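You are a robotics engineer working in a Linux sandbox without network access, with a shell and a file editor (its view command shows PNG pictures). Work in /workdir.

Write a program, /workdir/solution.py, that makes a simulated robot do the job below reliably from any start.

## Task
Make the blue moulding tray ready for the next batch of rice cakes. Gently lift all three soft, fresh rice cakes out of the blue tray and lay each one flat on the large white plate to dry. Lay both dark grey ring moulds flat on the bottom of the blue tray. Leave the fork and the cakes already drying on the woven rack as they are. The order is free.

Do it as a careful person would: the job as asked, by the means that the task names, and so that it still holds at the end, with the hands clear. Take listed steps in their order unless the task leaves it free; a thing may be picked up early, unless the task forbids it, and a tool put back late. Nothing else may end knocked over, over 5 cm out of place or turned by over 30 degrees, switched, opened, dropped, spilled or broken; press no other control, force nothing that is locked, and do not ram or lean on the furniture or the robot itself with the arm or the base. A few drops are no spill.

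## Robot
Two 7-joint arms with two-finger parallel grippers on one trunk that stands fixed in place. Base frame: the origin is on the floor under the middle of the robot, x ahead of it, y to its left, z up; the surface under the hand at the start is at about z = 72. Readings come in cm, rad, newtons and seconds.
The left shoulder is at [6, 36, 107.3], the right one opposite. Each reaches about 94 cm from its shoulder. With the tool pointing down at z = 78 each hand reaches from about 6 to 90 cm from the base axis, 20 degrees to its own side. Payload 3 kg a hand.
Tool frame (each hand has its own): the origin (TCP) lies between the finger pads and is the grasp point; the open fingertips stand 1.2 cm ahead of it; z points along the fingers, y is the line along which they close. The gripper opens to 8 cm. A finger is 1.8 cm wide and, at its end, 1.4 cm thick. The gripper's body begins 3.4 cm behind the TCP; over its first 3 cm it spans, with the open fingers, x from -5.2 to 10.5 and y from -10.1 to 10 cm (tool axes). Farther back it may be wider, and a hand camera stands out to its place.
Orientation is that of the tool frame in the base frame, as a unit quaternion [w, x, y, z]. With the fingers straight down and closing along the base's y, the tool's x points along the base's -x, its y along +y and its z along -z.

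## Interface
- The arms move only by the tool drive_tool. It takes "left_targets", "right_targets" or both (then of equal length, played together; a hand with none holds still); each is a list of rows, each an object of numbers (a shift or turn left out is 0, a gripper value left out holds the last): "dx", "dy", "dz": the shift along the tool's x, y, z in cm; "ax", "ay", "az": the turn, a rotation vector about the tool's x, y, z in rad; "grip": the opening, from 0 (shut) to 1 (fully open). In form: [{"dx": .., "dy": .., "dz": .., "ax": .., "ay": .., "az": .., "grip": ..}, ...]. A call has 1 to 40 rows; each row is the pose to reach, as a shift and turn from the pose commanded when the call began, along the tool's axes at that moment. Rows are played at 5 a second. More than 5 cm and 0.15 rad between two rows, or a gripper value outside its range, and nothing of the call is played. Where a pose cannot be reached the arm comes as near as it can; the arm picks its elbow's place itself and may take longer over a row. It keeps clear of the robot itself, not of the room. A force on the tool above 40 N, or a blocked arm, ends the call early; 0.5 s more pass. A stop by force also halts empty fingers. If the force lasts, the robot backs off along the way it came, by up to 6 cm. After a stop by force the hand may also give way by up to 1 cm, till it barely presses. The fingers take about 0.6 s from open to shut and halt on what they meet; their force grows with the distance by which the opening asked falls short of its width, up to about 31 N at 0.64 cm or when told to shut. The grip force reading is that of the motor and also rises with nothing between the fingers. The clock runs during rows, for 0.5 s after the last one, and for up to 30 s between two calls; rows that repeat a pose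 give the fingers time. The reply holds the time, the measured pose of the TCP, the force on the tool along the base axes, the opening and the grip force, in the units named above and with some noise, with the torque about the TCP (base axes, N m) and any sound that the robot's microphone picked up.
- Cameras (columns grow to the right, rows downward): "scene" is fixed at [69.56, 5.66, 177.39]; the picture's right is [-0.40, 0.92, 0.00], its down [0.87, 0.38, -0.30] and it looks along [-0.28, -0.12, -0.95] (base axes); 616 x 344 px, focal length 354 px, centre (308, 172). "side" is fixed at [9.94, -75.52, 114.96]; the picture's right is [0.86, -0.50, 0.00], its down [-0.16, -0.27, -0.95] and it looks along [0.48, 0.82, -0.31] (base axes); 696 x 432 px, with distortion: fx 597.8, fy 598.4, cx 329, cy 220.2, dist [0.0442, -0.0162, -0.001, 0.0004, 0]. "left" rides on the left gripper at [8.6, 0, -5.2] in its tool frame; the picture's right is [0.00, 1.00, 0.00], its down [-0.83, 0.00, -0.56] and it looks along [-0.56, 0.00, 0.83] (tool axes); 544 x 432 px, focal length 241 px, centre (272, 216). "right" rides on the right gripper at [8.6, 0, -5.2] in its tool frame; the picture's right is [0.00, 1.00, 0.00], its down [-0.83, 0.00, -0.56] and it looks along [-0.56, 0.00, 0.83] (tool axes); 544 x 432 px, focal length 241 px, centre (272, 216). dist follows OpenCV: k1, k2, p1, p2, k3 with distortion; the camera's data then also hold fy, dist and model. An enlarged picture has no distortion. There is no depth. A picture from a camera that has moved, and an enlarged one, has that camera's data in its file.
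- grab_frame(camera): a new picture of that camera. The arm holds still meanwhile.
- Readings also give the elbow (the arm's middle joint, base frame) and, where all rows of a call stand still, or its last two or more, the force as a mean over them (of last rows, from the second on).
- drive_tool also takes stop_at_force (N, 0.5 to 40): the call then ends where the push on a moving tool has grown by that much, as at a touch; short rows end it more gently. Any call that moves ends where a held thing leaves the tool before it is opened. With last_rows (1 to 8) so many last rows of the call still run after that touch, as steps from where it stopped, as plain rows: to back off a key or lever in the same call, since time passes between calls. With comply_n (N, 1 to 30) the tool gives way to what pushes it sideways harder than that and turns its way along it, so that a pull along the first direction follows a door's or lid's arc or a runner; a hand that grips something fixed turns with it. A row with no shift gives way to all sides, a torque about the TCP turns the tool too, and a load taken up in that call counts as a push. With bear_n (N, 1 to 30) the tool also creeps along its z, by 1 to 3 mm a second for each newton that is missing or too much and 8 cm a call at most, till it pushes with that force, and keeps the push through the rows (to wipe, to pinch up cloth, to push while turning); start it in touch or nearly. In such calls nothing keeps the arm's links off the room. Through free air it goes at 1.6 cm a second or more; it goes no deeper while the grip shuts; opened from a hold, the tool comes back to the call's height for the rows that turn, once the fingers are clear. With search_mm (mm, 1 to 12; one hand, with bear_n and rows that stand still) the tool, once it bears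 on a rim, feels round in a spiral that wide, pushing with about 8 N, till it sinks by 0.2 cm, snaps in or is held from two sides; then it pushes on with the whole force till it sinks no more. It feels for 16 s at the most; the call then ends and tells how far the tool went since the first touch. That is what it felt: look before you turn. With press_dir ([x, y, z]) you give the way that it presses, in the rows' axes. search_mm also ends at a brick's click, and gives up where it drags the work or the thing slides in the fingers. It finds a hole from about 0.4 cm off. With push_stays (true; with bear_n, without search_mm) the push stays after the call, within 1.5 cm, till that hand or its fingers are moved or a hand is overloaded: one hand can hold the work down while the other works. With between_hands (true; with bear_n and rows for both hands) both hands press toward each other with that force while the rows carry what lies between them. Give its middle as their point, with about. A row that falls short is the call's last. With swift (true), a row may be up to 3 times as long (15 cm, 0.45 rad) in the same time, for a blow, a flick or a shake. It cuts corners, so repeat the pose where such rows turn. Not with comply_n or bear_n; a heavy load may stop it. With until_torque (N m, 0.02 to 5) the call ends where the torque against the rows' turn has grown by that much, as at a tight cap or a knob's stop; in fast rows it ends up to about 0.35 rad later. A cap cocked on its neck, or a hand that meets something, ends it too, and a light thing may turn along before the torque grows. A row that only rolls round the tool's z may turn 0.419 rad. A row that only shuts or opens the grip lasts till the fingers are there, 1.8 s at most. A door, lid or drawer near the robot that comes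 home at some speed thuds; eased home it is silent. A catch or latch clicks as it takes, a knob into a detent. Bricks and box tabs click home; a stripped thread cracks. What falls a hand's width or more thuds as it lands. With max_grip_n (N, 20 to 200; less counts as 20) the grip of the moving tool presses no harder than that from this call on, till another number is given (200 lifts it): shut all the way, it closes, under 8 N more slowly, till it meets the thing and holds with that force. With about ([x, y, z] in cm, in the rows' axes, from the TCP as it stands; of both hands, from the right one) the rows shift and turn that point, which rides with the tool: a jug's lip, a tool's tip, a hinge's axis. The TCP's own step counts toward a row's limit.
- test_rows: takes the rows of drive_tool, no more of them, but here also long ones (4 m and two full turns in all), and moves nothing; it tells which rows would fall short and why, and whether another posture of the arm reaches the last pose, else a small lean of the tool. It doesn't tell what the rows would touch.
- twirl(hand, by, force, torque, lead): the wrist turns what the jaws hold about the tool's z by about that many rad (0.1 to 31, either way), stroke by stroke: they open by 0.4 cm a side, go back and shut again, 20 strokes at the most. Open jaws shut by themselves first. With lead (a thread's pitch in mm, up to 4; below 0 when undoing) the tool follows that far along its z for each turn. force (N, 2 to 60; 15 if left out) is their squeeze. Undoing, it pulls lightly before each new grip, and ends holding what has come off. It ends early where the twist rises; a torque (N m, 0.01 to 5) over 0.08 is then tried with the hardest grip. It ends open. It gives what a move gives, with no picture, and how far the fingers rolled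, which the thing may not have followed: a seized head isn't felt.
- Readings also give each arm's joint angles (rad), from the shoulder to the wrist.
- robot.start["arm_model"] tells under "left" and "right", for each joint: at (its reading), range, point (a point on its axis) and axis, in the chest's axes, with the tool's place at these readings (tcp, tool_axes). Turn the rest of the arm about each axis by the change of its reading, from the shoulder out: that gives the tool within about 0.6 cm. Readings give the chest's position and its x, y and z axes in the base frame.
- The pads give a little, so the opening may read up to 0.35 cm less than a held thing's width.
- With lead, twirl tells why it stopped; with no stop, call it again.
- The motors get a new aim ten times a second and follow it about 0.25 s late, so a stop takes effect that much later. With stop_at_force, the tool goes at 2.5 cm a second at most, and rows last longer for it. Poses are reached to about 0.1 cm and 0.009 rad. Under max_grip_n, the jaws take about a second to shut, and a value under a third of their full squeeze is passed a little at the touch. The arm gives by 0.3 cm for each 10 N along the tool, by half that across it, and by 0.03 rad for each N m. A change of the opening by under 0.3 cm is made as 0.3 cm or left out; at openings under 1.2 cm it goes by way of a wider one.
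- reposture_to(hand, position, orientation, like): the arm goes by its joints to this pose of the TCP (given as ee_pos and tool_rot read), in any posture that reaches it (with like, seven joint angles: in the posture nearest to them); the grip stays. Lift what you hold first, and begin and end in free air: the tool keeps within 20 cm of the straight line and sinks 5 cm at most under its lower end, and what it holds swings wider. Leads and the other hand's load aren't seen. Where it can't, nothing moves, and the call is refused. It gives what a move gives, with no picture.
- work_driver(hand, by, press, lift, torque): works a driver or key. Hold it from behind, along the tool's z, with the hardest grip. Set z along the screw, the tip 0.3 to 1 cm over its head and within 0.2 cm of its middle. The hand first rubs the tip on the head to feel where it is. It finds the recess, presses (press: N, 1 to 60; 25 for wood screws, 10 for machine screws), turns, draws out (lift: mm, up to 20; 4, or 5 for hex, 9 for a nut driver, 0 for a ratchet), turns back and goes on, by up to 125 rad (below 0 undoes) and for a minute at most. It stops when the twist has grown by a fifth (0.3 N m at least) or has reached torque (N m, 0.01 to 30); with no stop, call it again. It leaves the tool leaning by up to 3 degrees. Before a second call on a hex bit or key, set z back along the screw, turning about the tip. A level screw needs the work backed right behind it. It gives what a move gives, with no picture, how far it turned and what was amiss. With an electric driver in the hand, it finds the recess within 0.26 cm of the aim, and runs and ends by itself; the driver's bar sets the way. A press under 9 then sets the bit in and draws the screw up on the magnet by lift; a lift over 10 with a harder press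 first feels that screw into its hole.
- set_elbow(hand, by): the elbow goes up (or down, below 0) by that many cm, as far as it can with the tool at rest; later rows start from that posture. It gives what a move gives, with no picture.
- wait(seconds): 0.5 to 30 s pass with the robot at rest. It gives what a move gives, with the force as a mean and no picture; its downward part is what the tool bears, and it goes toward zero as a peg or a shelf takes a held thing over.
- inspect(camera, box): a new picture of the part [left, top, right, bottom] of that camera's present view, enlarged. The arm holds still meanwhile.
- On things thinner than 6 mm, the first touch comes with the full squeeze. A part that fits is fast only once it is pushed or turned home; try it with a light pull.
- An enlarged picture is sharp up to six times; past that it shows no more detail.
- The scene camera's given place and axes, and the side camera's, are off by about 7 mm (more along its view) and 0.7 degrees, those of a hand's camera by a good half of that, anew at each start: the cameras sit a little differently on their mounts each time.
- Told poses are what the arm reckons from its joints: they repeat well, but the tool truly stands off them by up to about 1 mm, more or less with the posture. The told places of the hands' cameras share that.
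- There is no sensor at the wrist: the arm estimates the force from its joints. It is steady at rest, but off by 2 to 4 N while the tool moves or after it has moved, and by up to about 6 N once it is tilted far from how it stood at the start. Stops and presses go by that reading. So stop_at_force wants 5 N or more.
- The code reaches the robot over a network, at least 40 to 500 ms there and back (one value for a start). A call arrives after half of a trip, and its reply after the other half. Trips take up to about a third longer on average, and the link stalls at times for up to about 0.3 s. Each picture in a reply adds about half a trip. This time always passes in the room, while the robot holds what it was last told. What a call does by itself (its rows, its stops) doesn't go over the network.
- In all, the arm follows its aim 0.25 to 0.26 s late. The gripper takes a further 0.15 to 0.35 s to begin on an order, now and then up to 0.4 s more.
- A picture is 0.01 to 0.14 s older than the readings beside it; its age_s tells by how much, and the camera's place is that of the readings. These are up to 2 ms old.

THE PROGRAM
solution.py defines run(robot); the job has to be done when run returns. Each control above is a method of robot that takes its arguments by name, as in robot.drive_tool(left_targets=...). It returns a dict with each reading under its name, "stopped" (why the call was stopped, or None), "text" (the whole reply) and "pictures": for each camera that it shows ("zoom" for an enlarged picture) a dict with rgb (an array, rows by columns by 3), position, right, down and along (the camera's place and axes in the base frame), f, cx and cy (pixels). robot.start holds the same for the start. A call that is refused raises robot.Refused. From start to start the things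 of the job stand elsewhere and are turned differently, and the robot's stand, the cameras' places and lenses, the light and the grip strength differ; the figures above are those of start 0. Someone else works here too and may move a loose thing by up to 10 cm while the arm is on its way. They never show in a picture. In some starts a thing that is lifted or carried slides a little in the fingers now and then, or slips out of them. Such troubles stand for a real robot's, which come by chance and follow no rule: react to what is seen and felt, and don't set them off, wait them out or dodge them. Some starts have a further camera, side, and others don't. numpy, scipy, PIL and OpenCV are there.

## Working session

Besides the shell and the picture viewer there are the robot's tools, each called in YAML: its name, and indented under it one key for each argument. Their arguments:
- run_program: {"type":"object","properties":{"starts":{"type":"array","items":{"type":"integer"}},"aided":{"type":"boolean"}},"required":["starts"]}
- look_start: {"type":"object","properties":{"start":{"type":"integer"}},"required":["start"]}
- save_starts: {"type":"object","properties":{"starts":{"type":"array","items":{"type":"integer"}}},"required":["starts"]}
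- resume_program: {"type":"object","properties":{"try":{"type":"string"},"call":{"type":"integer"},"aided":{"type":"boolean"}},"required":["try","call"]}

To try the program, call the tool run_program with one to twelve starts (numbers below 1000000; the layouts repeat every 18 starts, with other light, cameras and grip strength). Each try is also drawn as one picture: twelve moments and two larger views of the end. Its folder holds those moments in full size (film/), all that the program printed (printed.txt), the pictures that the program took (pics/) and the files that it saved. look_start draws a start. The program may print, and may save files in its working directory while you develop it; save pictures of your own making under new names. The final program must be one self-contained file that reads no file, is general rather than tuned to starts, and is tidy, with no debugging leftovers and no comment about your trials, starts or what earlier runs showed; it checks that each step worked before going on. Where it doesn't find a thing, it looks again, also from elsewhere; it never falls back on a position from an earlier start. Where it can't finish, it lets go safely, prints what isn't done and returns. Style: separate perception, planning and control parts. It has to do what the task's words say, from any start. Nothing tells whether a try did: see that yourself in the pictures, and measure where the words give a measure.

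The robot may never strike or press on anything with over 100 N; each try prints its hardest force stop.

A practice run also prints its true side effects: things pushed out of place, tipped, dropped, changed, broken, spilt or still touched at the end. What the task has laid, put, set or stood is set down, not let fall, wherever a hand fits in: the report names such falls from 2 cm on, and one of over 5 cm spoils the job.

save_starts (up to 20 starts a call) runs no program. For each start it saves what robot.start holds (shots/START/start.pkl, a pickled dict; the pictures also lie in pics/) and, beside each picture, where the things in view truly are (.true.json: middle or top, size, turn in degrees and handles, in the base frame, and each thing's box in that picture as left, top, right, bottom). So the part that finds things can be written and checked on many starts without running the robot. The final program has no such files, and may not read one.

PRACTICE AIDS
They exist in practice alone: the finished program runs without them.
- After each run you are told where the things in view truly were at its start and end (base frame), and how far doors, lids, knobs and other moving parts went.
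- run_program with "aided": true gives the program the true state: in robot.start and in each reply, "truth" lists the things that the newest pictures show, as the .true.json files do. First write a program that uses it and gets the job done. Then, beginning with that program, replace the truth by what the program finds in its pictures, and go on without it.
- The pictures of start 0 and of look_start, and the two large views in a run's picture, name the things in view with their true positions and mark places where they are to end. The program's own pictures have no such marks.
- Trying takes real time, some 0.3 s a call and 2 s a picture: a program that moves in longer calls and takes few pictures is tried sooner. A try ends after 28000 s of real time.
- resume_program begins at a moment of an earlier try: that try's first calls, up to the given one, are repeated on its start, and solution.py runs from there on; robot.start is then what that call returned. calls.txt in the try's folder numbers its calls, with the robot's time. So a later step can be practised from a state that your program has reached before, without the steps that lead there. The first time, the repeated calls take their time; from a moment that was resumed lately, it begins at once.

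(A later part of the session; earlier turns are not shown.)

```bash
cd /workdir; cat dev/build.sh; wc -l src/*; cat src/a_head.py src/b_perception.py
```

```text
#!/bin/bash
# build.sh [dev-hook files...]: final file when no hook is given
cd /workdir
if [ $# -eq 0 ]; then cat src/[a-e]_*.py | grep -v '# DEV$' > solution.py; else cat src/[a-e]_*.py "$@" > solution.py; fi
python3 -m pyflakes solution.py 2>/dev/null; python3 -c "import ast;ast.parse(open('solution.py').read())"; wc -l solution.py
  194 src/a_head.py
  438 src/b_perception.py
  266 src/c_planning.py
  101 src/d_control.py
  251 src/e_job.py
 1250 total
"""Move the three fresh rice cakes from the blue tray to the white plate, then lay the two
ring moulds in the tray.

Lengths are in cm, angles in rad, places in the robot's base frame. The parts are:
perception (pictures to things), planning (things to hand poses), control (hand poses to
robot calls) and the job, which surveys, moves one thing and surveys again till all is done.
"""
from contextlib import suppress
from dataclasses import dataclass, field, replace
from itertools import combinations, product

import cv2
import numpy as np
from scipy.optimize import minimize
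from scipy.spatial.transform import Rotation


@dataclass(frozen=True)
class Kind:
    """A kind of thing to be moved. Its outline shows at the height of its waist. Approach and
    release are openings of the hand; gap is the room left under the fingers as they let go."""
    name: str
    count: int
    destination: str
    radius: float
    height: float
    waist: float
    approach: float
    release: float
    gap: float


CAKE = Kind("rice cake", 3, "plate", radius=2.5, height=1.7, waist=0.65,
            approach=6.4, release=5.3, gap=0.5)
RING = Kind("ring mould", 2, "tray", radius=2.95, height=1.2, waist=0.6,
            approach=7.4, release=7.0, gap=0.2)
RING_WALL = 0.35
# A cake is too soft to be felt, so it is held by a set opening that only just carries it,
# and by narrower ones in later attempts.
CAKE_HOLDS = (4.05, 3.9, 3.6)

# What the things lie on.
RACK_Z = 72.0
PLATE_RADIUS, PLATE_WELL, PLATE_SHOULDER = 13.55, 6.7, 8.8
PLATE_FLOOR_Z, PLATE_SHOULDER_Z, PLATE_RIM_Z = 72.8, 74.25, 74.8
TRAY_HALF, TRAY_CORNER = np.array([18.15, 14.0]), 3.0
TRAY_FLOOR_Z, TRAY_RIM_Z = 72.35, 77.25
TRAY_RIM_WIDTH, TRAY_WALL_INSET = 1.3, 3.2

# The robot. The hand's measures are in its tool frame.
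SIDES = {"left": 1, "right": -1}
SHOULDER = np.array([6.0, 36.0, 107.3])
WRIST_REACH, WRIST_BACK, WRIST_ASIDE = (26.0, 71.3), 20.73, 8.8
WRIST_TURN, WRIST_TURN_MIDDLE = 2.65, np.pi / 4
FULL_OPENING = 8.0
CAMERA_PLACE = np.array([8.645, 0.0, -5.22])
CAMERA_AXES = np.array([[0.0, 1.0, 0.0], [-0.8271, 0.0, -0.562], [-0.562, 0.0, 0.8271]])


class StepFailed(Exception):
    """A step did not have its effect. The job looks again and goes on from what it sees."""


class NoRoom(StepFailed):
    """There is no place to lay a thing down."""


def unit(angle):
    return np.stack([np.cos(angle), np.sin(angle)], -1)


def circle(count):
    return unit(np.arange(count) * 2 * np.pi / count)


def grid(centre, half, step):
    ticks = np.arange(-half, half + step / 2, step)
    return np.stack(np.meshgrid(centre[0] + ticks, centre[1] + ticks, indexing="ij"), -1)


def at_height(xy, z):
    xy = np.asarray(xy, float)
    return np.concatenate([xy, np.broadcast_to(z, xy.shape[:-1])[..., None]], -1)


def distance(a, b):
    """Horizontal distance."""
    return np.linalg.norm(np.asarray(a)[..., :2] - np.asarray(b)[..., :2], axis=-1)


@dataclass
class Tray:
    xy: np.ndarray
    yaw: float
    rim_z = TRAY_RIM_Z
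    floor_inset = TRAY_WALL_INSET

    @property
    def axes(self):
        return np.array([unit(self.yaw), unit(self.yaw + np.pi / 2)])

    def inset(self, xy):
        """How far points lie inside the outer edge (below 0: outside)."""
        beyond = np.abs((np.asarray(xy) - self.xy) @ self.axes.T) - (TRAY_HALF - TRAY_CORNER)
        return (TRAY_CORNER - np.linalg.norm(np.maximum(beyond, 0), axis=-1)
                - np.minimum(beyond.max(-1), 0))

    def height(self, xy):
        return np.interp(self.inset(xy), [TRAY_RIM_WIDTH, TRAY_WALL_INSET],
                         [TRAY_RIM_Z, TRAY_FLOOR_Z])

    def outline(self):
        """Points along the four straight outer edges, and their outward normals."""
        points, normals = [], []
        for axis, sign in product((0, 1), (1, -1)):
            length = TRAY_HALF[1 - axis] - TRAY_CORNER
            for along in np.arange(-length, length, 0.7):
                normals.append(sign * self.axes[axis])
                points.append(self.xy + normals[-1] * TRAY_HALF[axis]
                              + along * self.axes[1 - axis])
        return np.array(points), np.array(normals)


@dataclass
class Plate:
    xy: np.ndarray
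    rim_z = PLATE_RIM_Z
    floor_inset = PLATE_RADIUS - PLATE_WELL

    def inset(self, xy):
        """How far points lie inside the outer edge (below 0: outside)."""
        return PLATE_RADIUS - distance(xy, self.xy)

    def height(self, xy):
        return np.interp(distance(xy, self.xy), [PLATE_WELL, PLATE_SHOULDER, PLATE_RADIUS],
                         [PLATE_FLOOR_Z, PLATE_SHOULDER_Z, PLATE_RIM_Z])


@dataclass(eq=False)
class Thing:
    """A cake or a ring on a support ("tray", "plate" or "rack"), whose height there is ground.
    Its match is the share of its outline that was seen."""
    kind: Kind
    support: str
    xy: np.ndarray
    ground: float
    match: float = 0.0

    def among(self, things):
        """Whether one of these things lies at the same place."""
        return any(distance(self.xy, other.xy) < 2 for other in things)


@dataclass
class Scene:
    """What is known of the work place. Dishes are the tray and the plate, by name. To be left
    alone are the clutter in the tray (its top points) and the drying cakes (their middles)."""
    dishes: dict = field(default_factory=dict)
    things: list = field(default_factory=list)
    clutter: np.ndarray = field(default_factory=lambda: np.zeros((0, 3)))
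    drying: list = field(default_factory=list)

    def of_kind(self, kind):
        return [thing for thing in self.things if thing.kind is kind]

    def on(self, support):
        return [thing for thing in self.things if thing.support == support]

    def without(self, thing):
        return replace(self, things=[other for other in self.things if other is not thing])

    def ground(self, support, xy):
        return RACK_Z if support == "rack" else float(self.dishes[support].height(xy))

    def add(self, things):
        """Take in newly seen things; each replaces what was known at its place."""
        self.things = things + [old for old in self.things if not old.among(things)]

    def keep_best_seen(self):
        """Keep no more things of each kind than there are."""
        self.things = [thing for kind in (CAKE, RING) for thing in
                       sorted(self.of_kind(kind), key=lambda thing: -thing.match)[:kind.count]]

    def trim_drying(self):
        """No drying cake lies where one of the things does."""
        self.drying = [place for place in self.drying if all(
            distance(place, thing.xy) > thing.kind.radius + 1.5 for thing in self.things)]

    def clear(self, support):
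        self.things = [thing for thing in self.things if thing.support != support]
        if support == "tray":
            self.clutter = self.clutter[:0]


# ---------------------------------------------------------------------------- perception

OUTLINE_BLUR = 0.6


def blur(image, sigma):
    return cv2.GaussianBlur(image.astype(np.float32), (0, 0), sigma)


def disc(radius, step):
    return cv2.getStructuringElement(cv2.MORPH_ELLIPSE, (2 * round(radius / step) + 1,) * 2)


def lookup(image, pixels):
    """Interpolated values of an image at pixel places given in an array of rows by columns."""
    return cv2.remap(image, (pixels - 0.5).astype(np.float32), None, cv2.INTER_LINEAR)


def tool_pixels(picture, points, mount_error):
    """Where points of the tool frame show in a hand camera's picture."""
    local = (points - CAMERA_PLACE - mount_error) @ CAMERA_AXES.T
    return picture["f"] * local[..., :2] / local[..., 2:] + [picture["cx"], picture["cy"]]


def measure_mount_error(picture, opening):
    """How far the camera truly sits from its told place, from the outline of the dark finger
    pads. Gives the shift in the tool frame and the quality of the match."""
    inner, outer = opening / 2 + 0.05, opening / 2 + 0.94
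    shoulder, front, back, low, high = opening / 2 + 0.82, 0.88, -0.82, 0.93, -0.59
    edges = np.array([[(front, outer, low), (front, outer, high)],
                      [(front, shoulder, high), (back, shoulder, high)],
                      [(front, inner, low), (front, outer, low)],
                      [(back, shoulder, high), (back, inner, high)]])
    edges = np.concatenate([edges, edges * [1, -1, 1]])
    pads = np.repeat([[front, opening / 2 + 0.5, high], [front, -opening / 2 - 0.5, high]], 4, 0)
    ends = tool_pixels(picture, edges, 0)
    normals = (ends[:, 1] - ends[:, 0])[:, ::-1] * [-1, 1]
    normals /= np.linalg.norm(normals, axis=1, keepdims=True)
    normals *= np.sign(((ends[:, 0] - tool_pixels(picture, pads, 0)) * normals).sum(1))[:, None]
    shares = np.linspace(0.12, 0.88, 10)[:, None]
    points = (edges[:, :1] + shares * (edges[:, 1:] - edges[:, :1])).reshape(-1, 3)
    normals = np.repeat(normals, len(shares), 0)
    light = np.log(blur(picture["rgb"].max(2), 0.8) + 10)

    def match(shifts, gap, gain):
        pixels = tool_pixels(picture, points, shifts[:, None])
        rise = lookup(light, pixels + gap * normals) - lookup(light, pixels - gap * normals)
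        return np.tanh(gain * rise).mean(1)

    ticks = np.arange(-1.4, 1.41, 0.1)
    shifts = np.array(list(product(ticks, ticks, ticks)))
    rough = shifts[np.argmax(match(shifts, 2.5, 2.0))]
    fine = minimize(lambda shift: -match(shift[None], 1.2, 0.7)[0], rough, method="Nelder-Mead",
                    options={"initial_simplex": rough + 0.04 * np.eye(4, 3), "xatol": 0.003})
    return fine.x, -fine.fun


class View:
    """A hand camera's picture, as feature images that are read at points of the room."""

    def __init__(self, picture, mount_error, opening, holding=False):
        self.picture, self.mount_error = picture, mount_error
        self.axes = np.array([picture["right"], picture["down"], picture["along"]], float)
        self.position = picture["position"] + (CAMERA_AXES @ mount_error) @ self.axes
        red, green, blue = np.moveaxis(np.log(blur(picture["rgb"], 1.0) + 12), 2, 0)
        self.light = np.log(blur(picture["rgb"].mean(2), 0.6) + 12)
        self.blue = np.minimum(green, blue) - red - 3 * np.maximum(green - blue - 0.08, 0)
        self.green = green - np.maximum(red, blue)
        self.cool = blue - red
        self.white = np.minimum(np.minimum(red, green), blue)
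        self.uncovered = self._uncovered(opening, holding)

    def _uncovered(self, opening, holding):
        """The part of the picture that neither the hand nor its load hides."""
        mask = np.zeros(self.light.shape, np.uint8)
        mask[2:int(0.915 * len(mask)), 2:-2] = 1
        levels = [(1.3, 1.1, -0.2, 1.7), (-0.8, 1.1, -0.2, 1.8), (-3.5, 1.5, 0.6, 3.2)]
        solids = [[(x * half, side * (opening / 2 + y), z)
                   for z, half, *span in pair for x in (1, -1) for y in span]
                  for side in (1, -1) for pair in (levels[:2], levels[1:])]
        if holding:
            solids.append(np.concatenate([at_height(3.3 * circle(16), z) for z in (-0.7, 2.0)]))
        for solid in solids:
            pixels = tool_pixels(self.picture, np.array(solid), self.mount_error)
            cv2.fillConvexPoly(mask, cv2.convexHull(np.round(pixels).astype(np.int32)), 0)
        return mask

    def pixels(self, points):
        local = (points - self.position) @ self.axes.T
        pixels = self.picture["f"] * local[..., :2] / np.maximum(local[..., 2:], 1e-3)
        return np.clip(pixels + [self.picture["cx"], self.picture["cy"]], 0, self.light.shape[::-1])

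    def sees(self, points):
        """Which points of the room are in sight."""
        columns, rows = np.moveaxis(self.pixels(points).astype(int), -1, 0)
        return np.pad(self.uncovered, (0, 1))[rows, columns] > 0

    def read(self, feature, xy, z):
        """A feature's values at points (rows by columns) of height z, and which are in sight."""
        points = at_height(xy, z)
        return lookup(feature, self.pixels(points)), self.sees(points)

    def slant(self, xy, z):
        """Sideways run of the line of sight for each cm of height."""
        return (xy - self.position[:2]) / (self.position[2] - z)

    def footprint(self, half, step):
        """A grid over the piece of the work top that the camera looks at."""
        ahead = self.axes[2] - 0.2 * self.axes[1]
        return grid((self.position + ahead * (RACK_Z - self.position[2]) / ahead[2])[:2], half, step)

    def scale(self, xy, z):
        """Pixels for each cm at a place."""
        return self.picture["f"] / max((at_height(xy, z) - self.position) @ self.axes[2], 5.0)

    def grain(self, scale):
        """Feature image of rice grains: how much the light varies in the direction in which it
        varies least, so that the edges of shadows do not count."""
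        down, across = np.gradient(blur(self.light, 0.05 * scale))
        a, b, c = (blur(term, 0.2 * scale) for term in (down ** 2, across ** 2, down * across))
        return scale * np.sqrt(np.maximum(a + b - np.hypot(a - b, 2 * c), 0))


def edge_offsets(view, feature, points, normals, z, reach, least):
    """Where the feature falls most steeply along each normal, and whether it falls by least.
    Also tells which of these lines are in sight."""
    steps = np.linspace(-reach, reach, 41)
    values, seen = view.read(feature, points[:, None] + steps[:, None] * normals[:, None], z)
    values = cv2.blur(values, (3, 1))
    fall = np.maximum(values[:, :-4] - values[:, 4:], 0)
    near_peak = np.abs(np.arange(fall.shape[1]) - fall.argmax(1)[:, None]) <= 3
    weights = fall ** 2 * near_peak + 1e-12
    offsets = (weights * steps[2:-2]).sum(1) / weights.sum(1)
    seen = seen.all(1)
    return offsets, seen & (fall.max(1) > least), seen


def robust_solve(terms, offsets, found, tolerance, stiffness=0.01):
    """Least squares that ignores stray offsets. Gives the solution and the rows that agree."""
    weights = found.astype(float)
    damping = np.diag(np.broadcast_to(stiffness, terms.shape[1]))
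    for scale in (8, 4, 2, 1.4, 1, 1):
        solution = np.linalg.solve(terms.T * weights @ terms + damping, terms.T * weights @ offsets)
        misses = offsets - terms @ solution
        weights = found / (1 + (misses / (scale * tolerance)) ** 2) ** 2
    return solution, found & (np.abs(misses) < 2 * tolerance)


def shifted(values, radius, count, step):
    """Copies of a map that hold the values found at this radius, one for each direction."""
    return np.array([np.roll(values, tuple(-np.round(radius * way / step).astype(int)), (0, 1))
                     for way in circle(count)])


def peaks(score, xy, least, spacing):
    """Places of the highest scores, best first, at least a spacing apart."""
    score, places = score.copy(), []
    while score.max() > least:
        places.append(xy[np.unravel_index(score.argmax(), score.shape)])
        score[distance(xy, places[-1]) < spacing] = least
    return places


def track_tray(view, tray):
    """The tray's pose refined on its edges, or None if the edges in sight are not there."""
    for span in (1.5, 0.8):
        points, normals = tray.outline()
        offsets, found, seen = edge_offsets(view, view.blue, points, normals, TRAY_RIM_Z, span, 0.05)
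        arms = points - tray.xy
        turn = (arms[:, 0] * normals[:, 1] - arms[:, 1] * normals[:, 0]) / 10
        rise = (view.slant(points, TRAY_RIM_Z) * normals).sum(1)
        change, agree = robust_solve(np.column_stack([normals, turn, rise]), offsets, found, 0.15,
                                     [2.0, 2.0, 2.0, 5.0])
        if agree.sum() < max(0.6 * seen.sum(), 8):
            return None
        tray = Tray(tray.xy + change[:2], tray.yaw + change[2] / 10)
    return tray


def find_tray(view):
    """The tray: a blue rectangle of the right size, wholly in sight."""
    step = 0.3
    xy = view.footprint(50, step)
    blue, seen = view.read(view.blue, xy, TRAY_RIM_Z)
    mask = cv2.morphologyEx(((blue > 0.3) & seen).astype(np.uint8), cv2.MORPH_OPEN, np.ones((3, 3)))
    count, labels, stats, _ = cv2.connectedComponentsWithStats(mask)
    if count < 2:
        return None
    patch = xy[labels == 1 + stats[1:, cv2.CC_STAT_AREA].argmax()].astype(np.float32)
    centre, size, degrees = cv2.minAreaRect(patch)
    if np.abs(np.sort(size)[::-1] - 2 * TRAY_HALF).max() > 2.5:
        return None
    return track_tray(view, Tray(np.array(centre), np.radians(degrees + 90 * (size[1] > size[0]))))


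def track_plate(view, plate):
    """The plate's place refined on its outline, or None if the outline is not there."""
    normals = circle(96)
    for span in (1.5, 1.0):
        points = plate.xy + PLATE_RADIUS * normals
        offsets, found, seen = edge_offsets(view, view.white, points, normals, PLATE_RIM_Z, span, 0.06)
        rise = (view.slant(points, PLATE_RIM_Z) * normals).sum(1)
        change, agree = robust_solve(np.column_stack([normals, rise]), offsets, found, 0.2,
                                     [0.3, 0.3, 0.5])
        if agree.sum() < max(0.6 * seen.sum(), 20) or abs(change[2]) > 1.2:
            return None
        plate = Plate(plate.xy + change[:2])
    return plate


def find_plate(view):
    """The plate: a disc of the right size that is whiter than what lies round it."""
    step = 0.5
    xy = view.footprint(60, step)
    white, seen = view.read(view.white, xy, PLATE_RIM_Z)
    inner, outer = (shifted(white, PLATE_RADIUS + d, 48, step) for d in (-0.9, 0.9))
    both = np.logical_and(*(shifted(seen, PLATE_RADIUS + d, 48, step) for d in (-0.9, 0.9)))
    score = (np.tanh((inner - outer) / 0.3) * both).sum(0) / np.maximum(both.sum(0), 22)
    plates = (track_plate(view, Plate(place)) for place in peaks(score, xy, 0.5, 4)[:3])
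    return next(filter(None, plates), None)


FIND_DISH = {"tray": find_tray, "plate": find_plate}


def support_map(view, scene, support, step):
    """A grid over a support, the height of its ground, and the cells that show that support."""
    if support == "rack":
        xy, ground = view.footprint(min(50, 1.6 * (view.position[2] - RACK_Z)), step), RACK_Z
    else:
        centre = scene.dishes[support].xy
        xy, ground = grid(centre, 22, step), scene.ground(support, centre)
    level = ground + 0.7
    shows = view.sees(at_height(xy, level))
    for name, dish in scene.dishes.items():
        inset = dish.inset(xy - view.slant(xy, level) * (dish.rim_z - level))
        shows &= inset > 0.7 if name == support else (inset < -0.3) | (support == "tray")
    return xy, ground, shows


def cake_feature(view, support, place, z):
    """The feature in which rice stands out from this support, and by how much at least."""
    scale = view.scale(place, z)
    if support == "tray":
        return -view.blue, 0.3
    if support == "plate":
        return np.log(view.grain(scale) + 0.02) - 6 * blur(view.cool, 0.15 * scale), 1.2
    evenly_light = cv2.morphologyEx(view.light, cv2.MORPH_OPEN, disc(0.9, 1 / scale))
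    return blur(view.cool + 0.25 * evenly_light, 0.15 * scale), 0.2


def ring_feature(view, support):
    """The feature in which a ring stands out from this support, and by how much at least."""
    if support == "tray":
        return -view.blue, 0.12
    if support == "plate":
        return -view.white, 0.3
    return view.cool, 0.05


def refine(view, scene, kind, support, xy):
    """A thing measured on its outline near a place, or None if no such outline is there."""
    level = scene.ground(support, xy) + kind.waist
    if kind is CAKE:
        feature, contrast = cake_feature(view, support, xy, level)
        half_height, least, enough = 0.35, 0.12 * contrast, 0.6
    else:
        feature, contrast = ring_feature(view, support)
        half_height, least, enough = RING.height / 2, 0.4 * contrast, 0.45
    normals = circle(48)
    oval = unit(2 * np.arctan2(normals[:, 1], normals[:, 0]))
    terms = np.column_stack([normals, np.ones(len(normals)), oval])
    for span in (1.0, 0.7, 0.7):
        smear = half_height * np.abs(normals @ view.slant(xy, level))
        points = xy + (kind.radius + smear)[:, None] * normals
        offsets, found, _ = edge_offsets(view, feature, points, normals, level, span, least)
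        change, agree = robust_solve(terms, offsets, found, 0.18, [0.1, 0.1, 0.3, 2.0, 2.0])
        xy = xy + change[:2]
    if agree.mean() < enough:
        return None
    return Thing(kind, support, xy, scene.ground(support, xy), agree.mean())


def cake_places(view, scene, support):
    """Middles of discs of rice. In a dish they stand out from the whole of it; on the patchy
    weave of the rack only from what lies next to them."""
    step = 0.2
    xy, ground, shows = support_map(view, scene, support, step)
    if not shows.any():
        return []
    feature, contrast = cake_feature(view, support, xy[shows].mean(0), ground)
    values = view.read(feature, xy, ground + CAKE.waist)[0]
    if support != "rack":
        rice = blur(shows & (values > np.percentile(values[shows], 35) + contrast), 0.25 / step)
        depth = step * cv2.distanceTransform((rice > 0.5).astype(np.uint8), cv2.DIST_L2, 5)
        return peaks(np.where(depth < 4.5, blur(depth, 0.3 / step), 0), xy, 1.4, 3.6)
    radii = CAKE.radius - 0.6, CAKE.radius + 0.7
    inner, outer = (shifted(values, radius, 24, step) for radius in radii)
    both = np.logical_and(*(shifted(shows, radius, 24, step) for radius in radii))
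    falls = np.clip((np.minimum(inner, blur(values, 3)) - outer) / contrast, -0.5, 1)
    score = shows * (falls * both).sum(0) / np.maximum(both.sum(0), 14)
    return peaks(blur(score, 1), xy, 0.48, 4)


def ring_places(view, scene, support):
    """Middles of grey circles that differ from the support both inside and outside."""
    step = 0.2
    xy, ground, shows = support_map(view, scene, support, step)
    feature, contrast = ring_feature(view, support)
    level = ground + RING.waist
    values = blur(view.read(feature, xy, level)[0], 0.6)
    shows &= view.read(view.green, xy, level)[0] < 0.12
    radius = RING.radius - RING_WALL / 2
    wall, inner, outer = (shifted(values, radius + d, 20, step) for d in (0, -1.1, 1.1))
    standing_out = np.where(shifted(shows, radius, 20, step), wall - np.maximum(inner, outer), 0)
    return peaks(np.sort(standing_out, axis=0)[5:12].mean(0), xy, contrast, 4)


def find_things(view, scene, kind, support):
    """The things of one kind that a view shows on a support, the best seen first."""
    places = (cake_places if kind is CAKE else ring_places)(view, scene, support)
    candidates = filter(None, (refine(view, scene, kind, support, place) for place in places))
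    things = []
    for thing in sorted(candidates, key=lambda thing: -thing.match):
        if all(distance(thing.xy, other.xy) > 1.4 * kind.radius for other in things):
            things.append(thing)
    return things


def find_clutter(view, scene):
    """Top points of what else lies in the tray: the fork, but not loose grains."""
    step = 0.25
    xy, ground, shows = support_map(view, scene, "tray", step)
    blue = view.read(view.blue, xy, ground + 0.6)[0]
    mask = shows & (blue < 0.75 * cv2.morphologyEx(blue, cv2.MORPH_CLOSE, np.ones((17, 17))))
    for thing in scene.things:
        mask &= distance(xy, thing.xy) > thing.kind.radius + OUTLINE_BLUR
    _, labels, stats, _ = cv2.connectedComponentsWithStats(mask.astype(np.uint8))
    mask &= stats[labels, cv2.CC_STAT_AREA] * step ** 2 > 3.5
    return at_height(xy[mask], ground + 1.5)


def observe(view, scene, support, kinds):
    """Add what a view shows on a support to the scene. Gives the things seen."""
    things = [thing for kind in kinds for thing in find_things(view, scene, kind, support)]
    scene.add(things)
    if support == "tray":
        out_of_sight = scene.clutter[~view.sees(scene.clutter)]
        scene.clutter = np.concatenate([find_clutter(view, scene), out_of_sight])
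    return things


def read_scene(views):
    """The scene that some views show. Where they differ on a dish, the nearer view counts."""
    scene = Scene()
    for name, find in FIND_DISH.items():
        sightings = {distance(view.position, dish.xy): dish
                     for view, dish in zip(views, map(find, views)) if dish}
        if sightings:
            scene.dishes[name] = sightings[min(sightings)]
    for name, dish in scene.dishes.items():
        for view in sorted(views, key=lambda view: -distance(view.position, dish.xy)):
            observe(view, scene, name, (CAKE, RING))
    rings = [ring for view in views for ring in find_things(view, scene, RING, "rack")]
    for ring in sorted(rings, key=lambda ring: ring.match):
        scene.add([ring])
    scene.keep_best_seen()
    scene.drying = [place for view in views for place in cake_places(view, scene, "rack")]
    scene.trim_drying()
    return scene


def add_stray_cakes(views, scene, drying):
    """Add fresh cakes that have fallen onto the rack on the way from the tray to the plate.
    Drying holds the middles of the cakes that were on the rack at the outset."""
    way = np.linspace(scene.dishes["tray"].xy, scene.dishes["plate"].xy, 20)
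    strays = [cake for view in views for cake in find_things(view, scene, CAKE, "rack")
              if distance(way, cake.xy).min() < PLATE_RADIUS + CAKE.radius
              and all(distance(place, cake.xy) > CAKE.radius for place in drying)]
    for cake in sorted(strays, key=lambda cake: -cake.match):
        if len(scene.of_kind(CAKE)) < CAKE.count and not cake.among(scene.things):
            scene.add([cake])
    scene.trim_drying()


def missing(scene):
    """The names of what the job needs and the scene lacks."""
    return ([name for name in FIND_DISH if name not in scene.dishes]
            + [kind.name for kind in (CAKE, RING) if len(scene.of_kind(kind)) < kind.count])


def tray_stays(view, tray):
    """Whether, seen from close by, the blue ends where the tray's edge should be."""
    step = 0.5
    xy = grid(view.position, 22, step)
    blue, seen = view.read(view.blue, xy, TRAY_RIM_Z)
    slant = view.slant(xy, TRAY_RIM_Z)
    margin = 0.7 + 0.4 * np.linalg.norm(slant, axis=-1)
    at_rim, at_floor = tray.inset(xy), tray.inset(xy + slant * (TRAY_RIM_Z - TRAY_FLOOR_Z))
    lacking = (at_rim > margin) & (at_floor < TRAY_WALL_INSET) & (blue < 0.15)
    excess = (at_rim < -margin) & (at_floor < 0) & (blue > 0.3)
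    LOG("tray_stays", (seen & lacking).sum() * step ** 2, (seen & excess).sum() * step ** 2)  # DEV
    return (seen & (lacking | excess)).sum() * step ** 2 < 8


def plate_stays(view, plate):
    """Whether, seen from close by, the plate's outline is about where it should be."""
    seen = track_plate(view, plate)
    return seen is not None and distance(seen.xy, plate.xy) < 1.4


DISH_STAYS = {"tray": tray_stays, "plate": plate_stays}


def held_patch(view, feature, rows, columns):
    """The part of a feature image round the top of a cake between the fingers."""
    column, row = tool_pixels(view.picture, np.array([0.4, 0, 0.1]), view.mount_error).astype(int)
    return feature[row - rows:row + rows, column - columns:column + columns]


def shows_rice(view):
    """Whether grains of rice fill the space between the fingers."""
    grain = view.grain(view.picture["f"] / np.linalg.norm(CAMERA_PLACE))
    LOG("grain", round(float(np.percentile(held_patch(view, grain, 20, 30), 25)), 2))  # DEV
    return np.percentile(held_patch(view, grain, 20, 30), 25) > 0.3


def cake_slide(before, after):
    """How far the pattern of grains between the fingers has slid from one view to the next."""
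    likeness = cv2.matchTemplate(held_patch(after, blur(after.light, 1.0), 50, 45),
                                 held_patch(before, blur(before.light, 1.0), 20, 30),
                                 cv2.TM_CCOEFF_NORMED)
    shift = np.unravel_index(likeness.argmax(), likeness.shape) - np.array(likeness.shape) // 2
    pixels_per_cm = before.picture["f"] * CAMERA_PLACE[0] / (CAMERA_PLACE @ CAMERA_PLACE)
    LOG("NCC", round(float(likeness.max()), 2), shift)  # DEV
    return np.linalg.norm(shift) / pixels_per_cm
```

```bash
cd /workdir; cat src/c_planning.py src/d_control.py
```

```text
# ------------------------------------------------------------------------------ planning

CARRY_Z, SURVEY_Z, TURNING_DISTANCE = 80.8, 112.0, 54.0
TILTS = [(0, 0.025), (0, -0.025)] + [(pitch, 0) for pitch in np.arange(-0.7, 0.35, 0.1)]
CROWDING_COSTS = {0.2: 12.0, 0.6: 2.5, 1.0: 1.0, 1.6: 0.4}
HIGHEST_COST, NO_PLACE_COST = 16.0, 150.0


@dataclass
class Pose:
    """A pose of the TCP. Its angles are heading, pitch and roll. With all three 0 the fingers
    point down and the camera looks ahead; a pitch below 0 raises the camera."""
    position: np.ndarray
    angles: np.ndarray

    def raised(self, by):
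        return Pose(self.position + [0, 0, by], self.angles)

    def aloft(self):
        """The pose itself, or straight above it at the height at which things are carried."""
        return self.raised(max(CARRY_Z - self.position[2], 0))


def rotation(angles):
    return Rotation.from_euler("ZYX", np.multiply(angles, [1, -1, 1])).as_matrix() * [-1, 1, -1]


def shoulder(side):
    return SHOULDER * [1, SIDES[side], 1]


def nearer_side(*places):
    return min(SIDES, key=lambda side: distance(np.array(places), shoulder(side)).max())


def middle_heading(side, position):
    """The heading in the middle of the range through which the wrist can turn at a place."""
    offset = position - shoulder(side)
    return np.arctan2(offset[..., 1], offset[..., 0]) - SIDES[side] * WRIST_TURN_MIDDLE


def reachable(side, position, angles, slack=0.0):
    along = rotation(angles)[..., 2]
    offset = position - shoulder(side)
    aside = offset - along * (offset * along).sum(-1, keepdims=True)
    aside /= np.linalg.norm(aside, axis=-1, keepdims=True)
    stretch = np.linalg.norm(offset - WRIST_BACK * along - WRIST_ASIDE * aside, axis=-1)
    twist = np.abs(angles[..., 0] - middle_heading(side, position))
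    return ((WRIST_REACH[0] - slack < stretch) & (stretch < WRIST_REACH[1] + slack)
            & (twist < WRIST_TURN + slack / 4))


def camera_pose(xy, pitch):
    """The pose that puts the hand's camera high above a place."""
    angles = np.array([0.0, pitch, 0.0])
    return Pose(at_height(xy, SURVEY_Z) - rotation(angles) @ CAMERA_PLACE, angles)


def park_pose(side):
    return Pose(np.array([60.0, 45.0 * SIDES[side], 105.0]), np.zeros(3))


def hand_outline(narrow, wide):
    """Points on the underside of the hand, with the fingers anywhere between two openings."""
    def slab(x_range, y_range, z, step):
        ticks = [np.linspace(low, high, int(np.ceil((high - low) / step)) + 1)
                 for low, high in (x_range, y_range)]
        return at_height(list(product(*ticks)), z)

    finger = np.concatenate([slab((-half, half), (narrow / 2, wide / 2 + thickness), z, step)
                             for z, half, thickness, step in
                             ((1.2, 0.9, 1.4, 0.5), (-0.4, 1.0, 1.9, 1.0), (-1.9, 1.3, 2.6, 1.0))])
    body = [slab((-2.0, 2.0), (-9.6, 9.6), -3.45, 1.0), slab((-3.2, 3.2), (-10.1, 10.1), -4.5, 2.0),
            slab((-5.2, -3.2), (-5.0, 5.0), -4.5, 1.2), slab((3.2, 10.3), (-2.5, 2.5), -4.9, 1.2)]
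    return np.concatenate([finger, finger * [1, -1, 1], *body])


class Terrain:
    """A height map of all that the hand could meet round a place."""
    HALF, STEP = 30, 0.2

    def __init__(self, scene, centre):
        xy = grid(centre, self.HALF, self.STEP)
        self.corner = xy[0, 0]
        height = np.full(xy.shape[:2], RACK_Z)
        for dish in scene.dishes.values():
            height = np.maximum(height, np.where(dish.inset(xy) > 0, dish.height(xy), 0))
        drying = [Thing(CAKE, "rack", place, RACK_Z) for place in scene.drying]
        for thing in scene.things + drying:
            if distance(thing.xy, centre) < self.HALF:
                covered = distance(xy, thing.xy) < thing.kind.radius
                height[covered] = np.maximum(height[covered], thing.ground + thing.kind.height)
        np.maximum.at(height, self._cells(scene.clutter), scene.clutter[:, 2])
        self.widened = {margin: cv2.dilate(height, disc(margin, self.STEP))
                        for margin in CROWDING_COSTS}

    def _cells(self, points):
        cells = np.round((points[..., :2] - self.corner) / self.STEP).astype(int)
        cells = np.clip(cells, 0, round(2 * self.HALF / self.STEP))
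        return cells[..., 0], cells[..., 1]

    def crowding(self, points):
        """For each set of points, a cost that grows as they come near to anything."""
        cells = self._cells(points)
        return sum(cost * np.clip((self.widened[margin][cells] - points[..., 2]).max(-1) / 0.3, 0, 1)
                   for margin, cost in CROWDING_COSTS.items())


@dataclass(frozen=True)
class Stance:
    """How the fingers stand round a thing: their range of openings, how far ahead of the TCP its
    middle lies, and the gaps under the fingertips that will do, each with a cost."""
    openings: tuple
    depth: float
    gaps: dict


def grasp_stance(kind):
    return Stance((2 * kind.radius, kind.approach), 0.55, {0.02: 0.0, 0.37: 6.3})


def release_stance(kind):
    return Stance((kind.release - 1.2, kind.release), 1.3,
                  {kind.gap + more: 5 * more for more in (0.0, 0.4, 0.8, 1.3)})


class HandPlanner:
    """Chooses how the hand of one side stands with its fingers round a place. It prefers room,
    and angles like the given ones. Balks are earlier poses that could not be taken; their
    headings are shunned."""

    def __init__(self, side, terrain, stance, like, balks):
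        self.side, self.terrain, self.balks = side, terrain, balks
        options = np.array([(heading, *tilt, *gap) for heading, tilt, gap in
                            product(np.arange(-4.5, 4.6, 0.15), TILTS, stance.gaps.items())])
        changes = np.abs(options[:, :3] - like)
        costs = changes @ [0.12, 5.0, 120.0] + 2.0 * (changes[:, 1] > 0.05) + options[:, 4]
        order = np.argsort(costs)
        self.angles, self.costs = options[order, :3], costs[order]
        turns = rotation(self.angles)
        self.outlines = hand_outline(*stance.openings) @ turns.transpose(0, 2, 1)
        self.offsets = -stance.depth * turns[..., 2]
        self.offsets[:, 2] = options[order, 3] - self.outlines[..., 2].min(1)

    def best(self, xy, ground):
        """The cheapest pose and its cost; None and infinity where there is none."""
        positions = at_height(xy, ground) + self.offsets
        costs = self.costs.copy()
        for balk in self.balks:
            if distance(balk.position, xy) < 2:
                costs += 4 * (np.abs(np.sin(self.angles[:, 0] - balk.angles[0])) < 0.4)
        options = np.flatnonzero(reachable(self.side, positions, self.angles))
        pose, least = None, HIGHEST_COST
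        for batch in np.split(options, range(60, len(options), 60)):
            if not len(batch) or self.costs[batch[0]] >= least:
                break
            totals = costs[batch] + self.terrain.crowding(self.outlines[batch] + positions[batch, None])
            if totals.min() < least:
                chosen = batch[totals.argmin()]
                pose, least = Pose(positions[chosen], self.angles[chosen]), totals.min()
        return pose, least if pose else np.inf


def side_for(scene, thing):
    return nearer_side(thing.xy, scene.dishes[thing.kind.destination].xy)


def plan_grasp(scene, thing, side, heading, balks):
    """The pose in which to take a thing, and its cost."""
    terrain = Terrain(scene.without(thing), thing.xy)
    planner = HandPlanner(side, terrain, grasp_stance(thing.kind), (heading, 0, 0), balks)
    return planner.best(thing.xy, thing.ground)


def spot_options(scene, kind):
    """Places in the destination where a thing could lie flat, and a cost for each."""
    dish = scene.dishes[kind.destination]
    if kind is CAKE:
        radii = np.array([2.0, 3.7, 4.2, 4.7])
        spots = (dish.xy + radii[:, None, None] * circle(24)).reshape(-1, 2)
        return spots, np.repeat([1.0, 0.0, 0.5, 3.0], 24)
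    spots = dish.xy + grid((0, 0), 10, 2.5).reshape(-1, 2) @ dish.axes
    spots = spots[dish.inset(spots) > dish.floor_inset + kind.radius + 1.0]
    return spots, 0.05 * distance(spots, dish.xy)


def gap_cost(gap):
    """The cost of a gap between a laid thing and its neighbour."""
    return np.interp(gap, [0.1, 0.2, 0.6, 1.3, 3.0], [2 * NO_PLACE_COST, 12.0, 3.0, 0.3, 0.0])


def plan_set_down(scene, kind, side, like, balks):
    """The pose in which to lay a thing down so that room is left for those still to come."""
    dish, laid = scene.dishes[kind.destination], scene.on(kind.destination)
    spots, costs = spot_options(scene, kind)
    for thing in laid:
        costs = costs + gap_cost(distance(spots, thing.xy) - kind.radius - thing.kind.radius)
    to_clutter = distance(spots[:, None], scene.clutter).min(1, initial=np.inf)
    costs = costs + gap_cost(to_clutter - kind.radius - 1.0)
    spots, costs = spots[costs < HIGHEST_COST], costs[costs < HIGHEST_COST]
    planner = HandPlanner(side, Terrain(scene, dish.xy), release_stance(kind), like, balks)
    plans = [planner.best(spot, scene.ground(kind.destination, spot)) for spot in spots]
    costs = costs + [cost for _, cost in plans]
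    if not np.isfinite(costs).any():
        raise NoRoom(f"no free place in reach for a {kind.name}")
    costs = np.minimum(costs, NO_PLACE_COST)
    to_come = np.clip(kind.count - sum(thing.kind is kind for thing in laid), 1, len(spots))
    sets = np.array(list(combinations(range(len(spots)), to_come)))
    totals = costs[sets].sum(1)
    for first, second in combinations(sets.T, 2):
        totals += gap_cost(distance(spots[first], spots[second]) - 2 * kind.radius)
    chosen = [plans[index][0] for index in sets[totals.argmin()] if plans[index][0]]
    return min(chosen, key=lambda pose: (pose.angles[1], -distance(pose.position, shoulder(side))))


def lies_well(scene, thing):
    """Whether a thing lies on the level floor of its destination, and on nothing else."""
    if thing.support != thing.kind.destination:
        return False
    dish, radius = scene.dishes[thing.support], thing.kind.radius
    overhang = 1.2 if thing.kind is CAKE else 0.2
    return (dish.inset(thing.xy) > dish.floor_inset + radius - overhang
            and (distance(scene.clutter, thing.xy) > radius + OUTLINE_BLUR + 0.25).all()
            and all(distance(thing.xy, other.xy) > 0.85 * (radius + other.kind.radius)
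                    for other in scene.on(thing.support) if other is not thing))


def next_in_turn(scene, things, to_lay_anew, balks):
    """Cakes come before rings. Of these, first come those that must be laid anew, then those
    still to be brought, and last those that only seem to lie badly; among equals the easiest."""
    def turn(thing):
        return (thing.kind is RING, not thing.among(to_lay_anew),
                thing.support == thing.kind.destination)

    return min((thing for thing in things if turn(thing) == min(map(turn, things))),
               key=lambda thing: plan_grasp(scene, thing, side_for(scene, thing), 0, balks)[1])


def route(side, start, goal):
    """Poses from start to goal, over all that stands on the work top. If the hand cannot turn
    within reach on the straight way, it turns at an easy distance from the shoulder."""
    start, goal = start.aloft(), goal.aloft()
    if all(reachable(side, pose.position, pose.angles, slack=0.4)
           for pose in eased_path([start, goal], 2.0, 0.1)):
        return [start, goal]
    outward = ((start.position + goal.position) / 2 - shoulder(side))[:2]
    place = at_height(shoulder(side)[:2] + TURNING_DISTANCE * outward / np.linalg.norm(outward),
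                      max(start.position[2], goal.position[2]))
    return [start, Pose(place, start.angles), Pose(place, goal.angles), goal]


def eased_path(poses, step, turn):
    """Poses along straight legs that start and end gently, at most step and turn apart."""
    knots = np.array([[*pose.position, *pose.angles] for pose in poses])
    legs = np.diff(knots, axis=0)
    efforts = np.maximum(np.linalg.norm(legs[:, :3], axis=1) / step,
                         np.abs(legs[:, 3:]).sum(1) / turn)
    marks = np.concatenate([[0], np.cumsum(efforts + 1e-6)])
    speeds = np.ones(int(np.ceil(marks[-1])) + 3)
    for count, share in enumerate((0.25, 0.5, 0.75)[:len(speeds) // 2]):
        speeds[[count, -1 - count]] = share
    samples = np.cumsum(speeds) * marks[-1] / speeds.sum()
    rows = np.column_stack([np.interp(samples, marks, column) for column in knots.T])
    return [Pose(row[:3], row[3:]) for row in rows]


# ------------------------------------------------------------------------------- control

FREE, LOADED, CAREFUL, CREEP = (4.0, 0.13), (1.8, 0.1), (0.5, 0.03), (0.15, 0.03)
ROWS_PER_CALL, TURN_PER_CALL = 40, 2.6
TOUCH_FORCE, BUMP_FORCE, GRIP_FORCE = 5, 10, 20
WOUND_UP = 1.5


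def tool_row(start, pose):
    """A pose as a shift and a turn along the tool's axes at the start."""
    into_tool = rotation(start.angles).T
    shift = into_tool @ (pose.position - start.position)
    turn = Rotation.from_matrix(into_tool @ rotation(pose.angles)).as_rotvec()
    return dict(zip(("dx", "dy", "dz", "ax", "ay", "az"), map(float, [*shift, *turn])))


class Arm:
    """One arm with its gripper and its camera. Paces are (cm, rad) for each row."""

    def __init__(self, robot, side):
        self.robot, self.side, self.readings = robot, side, robot.start
        self.mount_errors = []
        self.load = None

    @property
    def pose(self):
        position = np.array(self.readings[f"{self.side}_ee_pos"], float)
        turn = Rotation.from_quat(np.roll(self.readings[f"{self.side}_tool_rot"], -1)).as_matrix()
        angles = Rotation.from_matrix(turn * [-1, 1, -1]).as_euler("ZYX") * [1, -1, 1]
        middle = middle_heading(self.side, position)
        angles[0] = middle + (angles[0] - middle + np.pi) % (2 * np.pi) - np.pi
        return Pose(position, angles)

    @property
    def opening(self):
        return self.readings[f"{self.side}_width"]

    def look(self):
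        picture = self.robot.grab_frame(camera=self.side)["pictures"][self.side]
        if self.opening > FULL_OPENING - 0.15 and len(self.mount_errors) < 4:
            self.mount_errors.append(measure_mount_error(picture, FULL_OPENING))
        mount_error = max(self.mount_errors, key=lambda entry: entry[1], default=[np.zeros(3)])[0]
        return View(picture, mount_error, self.opening, self.load is not None)

    def _drive(self, rows, **options):
        self.readings = self.robot.drive_tool(**{f"{self.side}_targets": rows}, **options)
        return not self.readings["stopped"]

    def is_at(self, pose):
        return (np.linalg.norm(self.pose.position - pose.position) < 1.0
                and np.abs(self.pose.angles - pose.angles).sum() < 0.1)

    def follow(self, poses, pace, **options):
        """Go through the poses. False if the hand was stopped or fell short."""
        path = eased_path([self.pose, *poses], *pace)
        while path:
            start, leg = self.pose, [path.pop(0)]
            while (path and len(leg) < ROWS_PER_CALL
                   and np.abs(path[0].angles - start.angles).sum() < TURN_PER_CALL):
                leg.append(path.pop(0))
            if not (self._drive([tool_row(start, pose) for pose in leg], **options)
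                    and self.is_at(leg[-1])):
                return False
        return True

    def travel(self, goal):
        """Go to a pose, or above it if it lies under the carrying height. Whether it got there."""
        return self.follow(route(self.side, self.pose, goal), LOADED if self.load else FREE)

    def unwind(self):
        """If the arm has wound itself up, take a posture like its first. For free air only."""
        first, now = (readings[f"{self.side}_joint angles"]
                      for readings in (self.robot.start, self.readings))
        if np.abs(np.subtract(now, first))[:3].max() > WOUND_UP:
            with suppress(self.robot.Refused):
                self.readings = self.robot.reposture_to(
                    hand=self.side, position=self.readings[f"{self.side}_ee_pos"],
                    orientation=self.readings[f"{self.side}_tool_rot"], like=first)

    def rise(self, by):
        return self.follow([self.pose.raised(by)], CAREFUL)

    def descend(self, goal, beyond, tolerance):
        """Lower the hand to a pose, or by so much beyond it, unless it touches something first.
        False if that happened more than the tolerance above the pose."""
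        self.follow([goal.raised(tolerance + 0.6)], CAREFUL, stop_at_force=BUMP_FORCE)
        for _ in range(2):
            self.follow([goal.raised(-beyond)], CREEP, stop_at_force=TOUCH_FORCE)
            if self.pose.position[2] < goal.position[2] + tolerance:
                return True
        return False

    def set_opening(self, width, **options):
        """Open or close the fingers; the order is repeated if they fall short of it."""
        way = np.sign(width - self.opening)
        for _ in range(2):
            self._drive([{"grip": width / FULL_OPENING}], **options)
            if width == 0 or way * (width - self.opening) < 0.2:
                return
```

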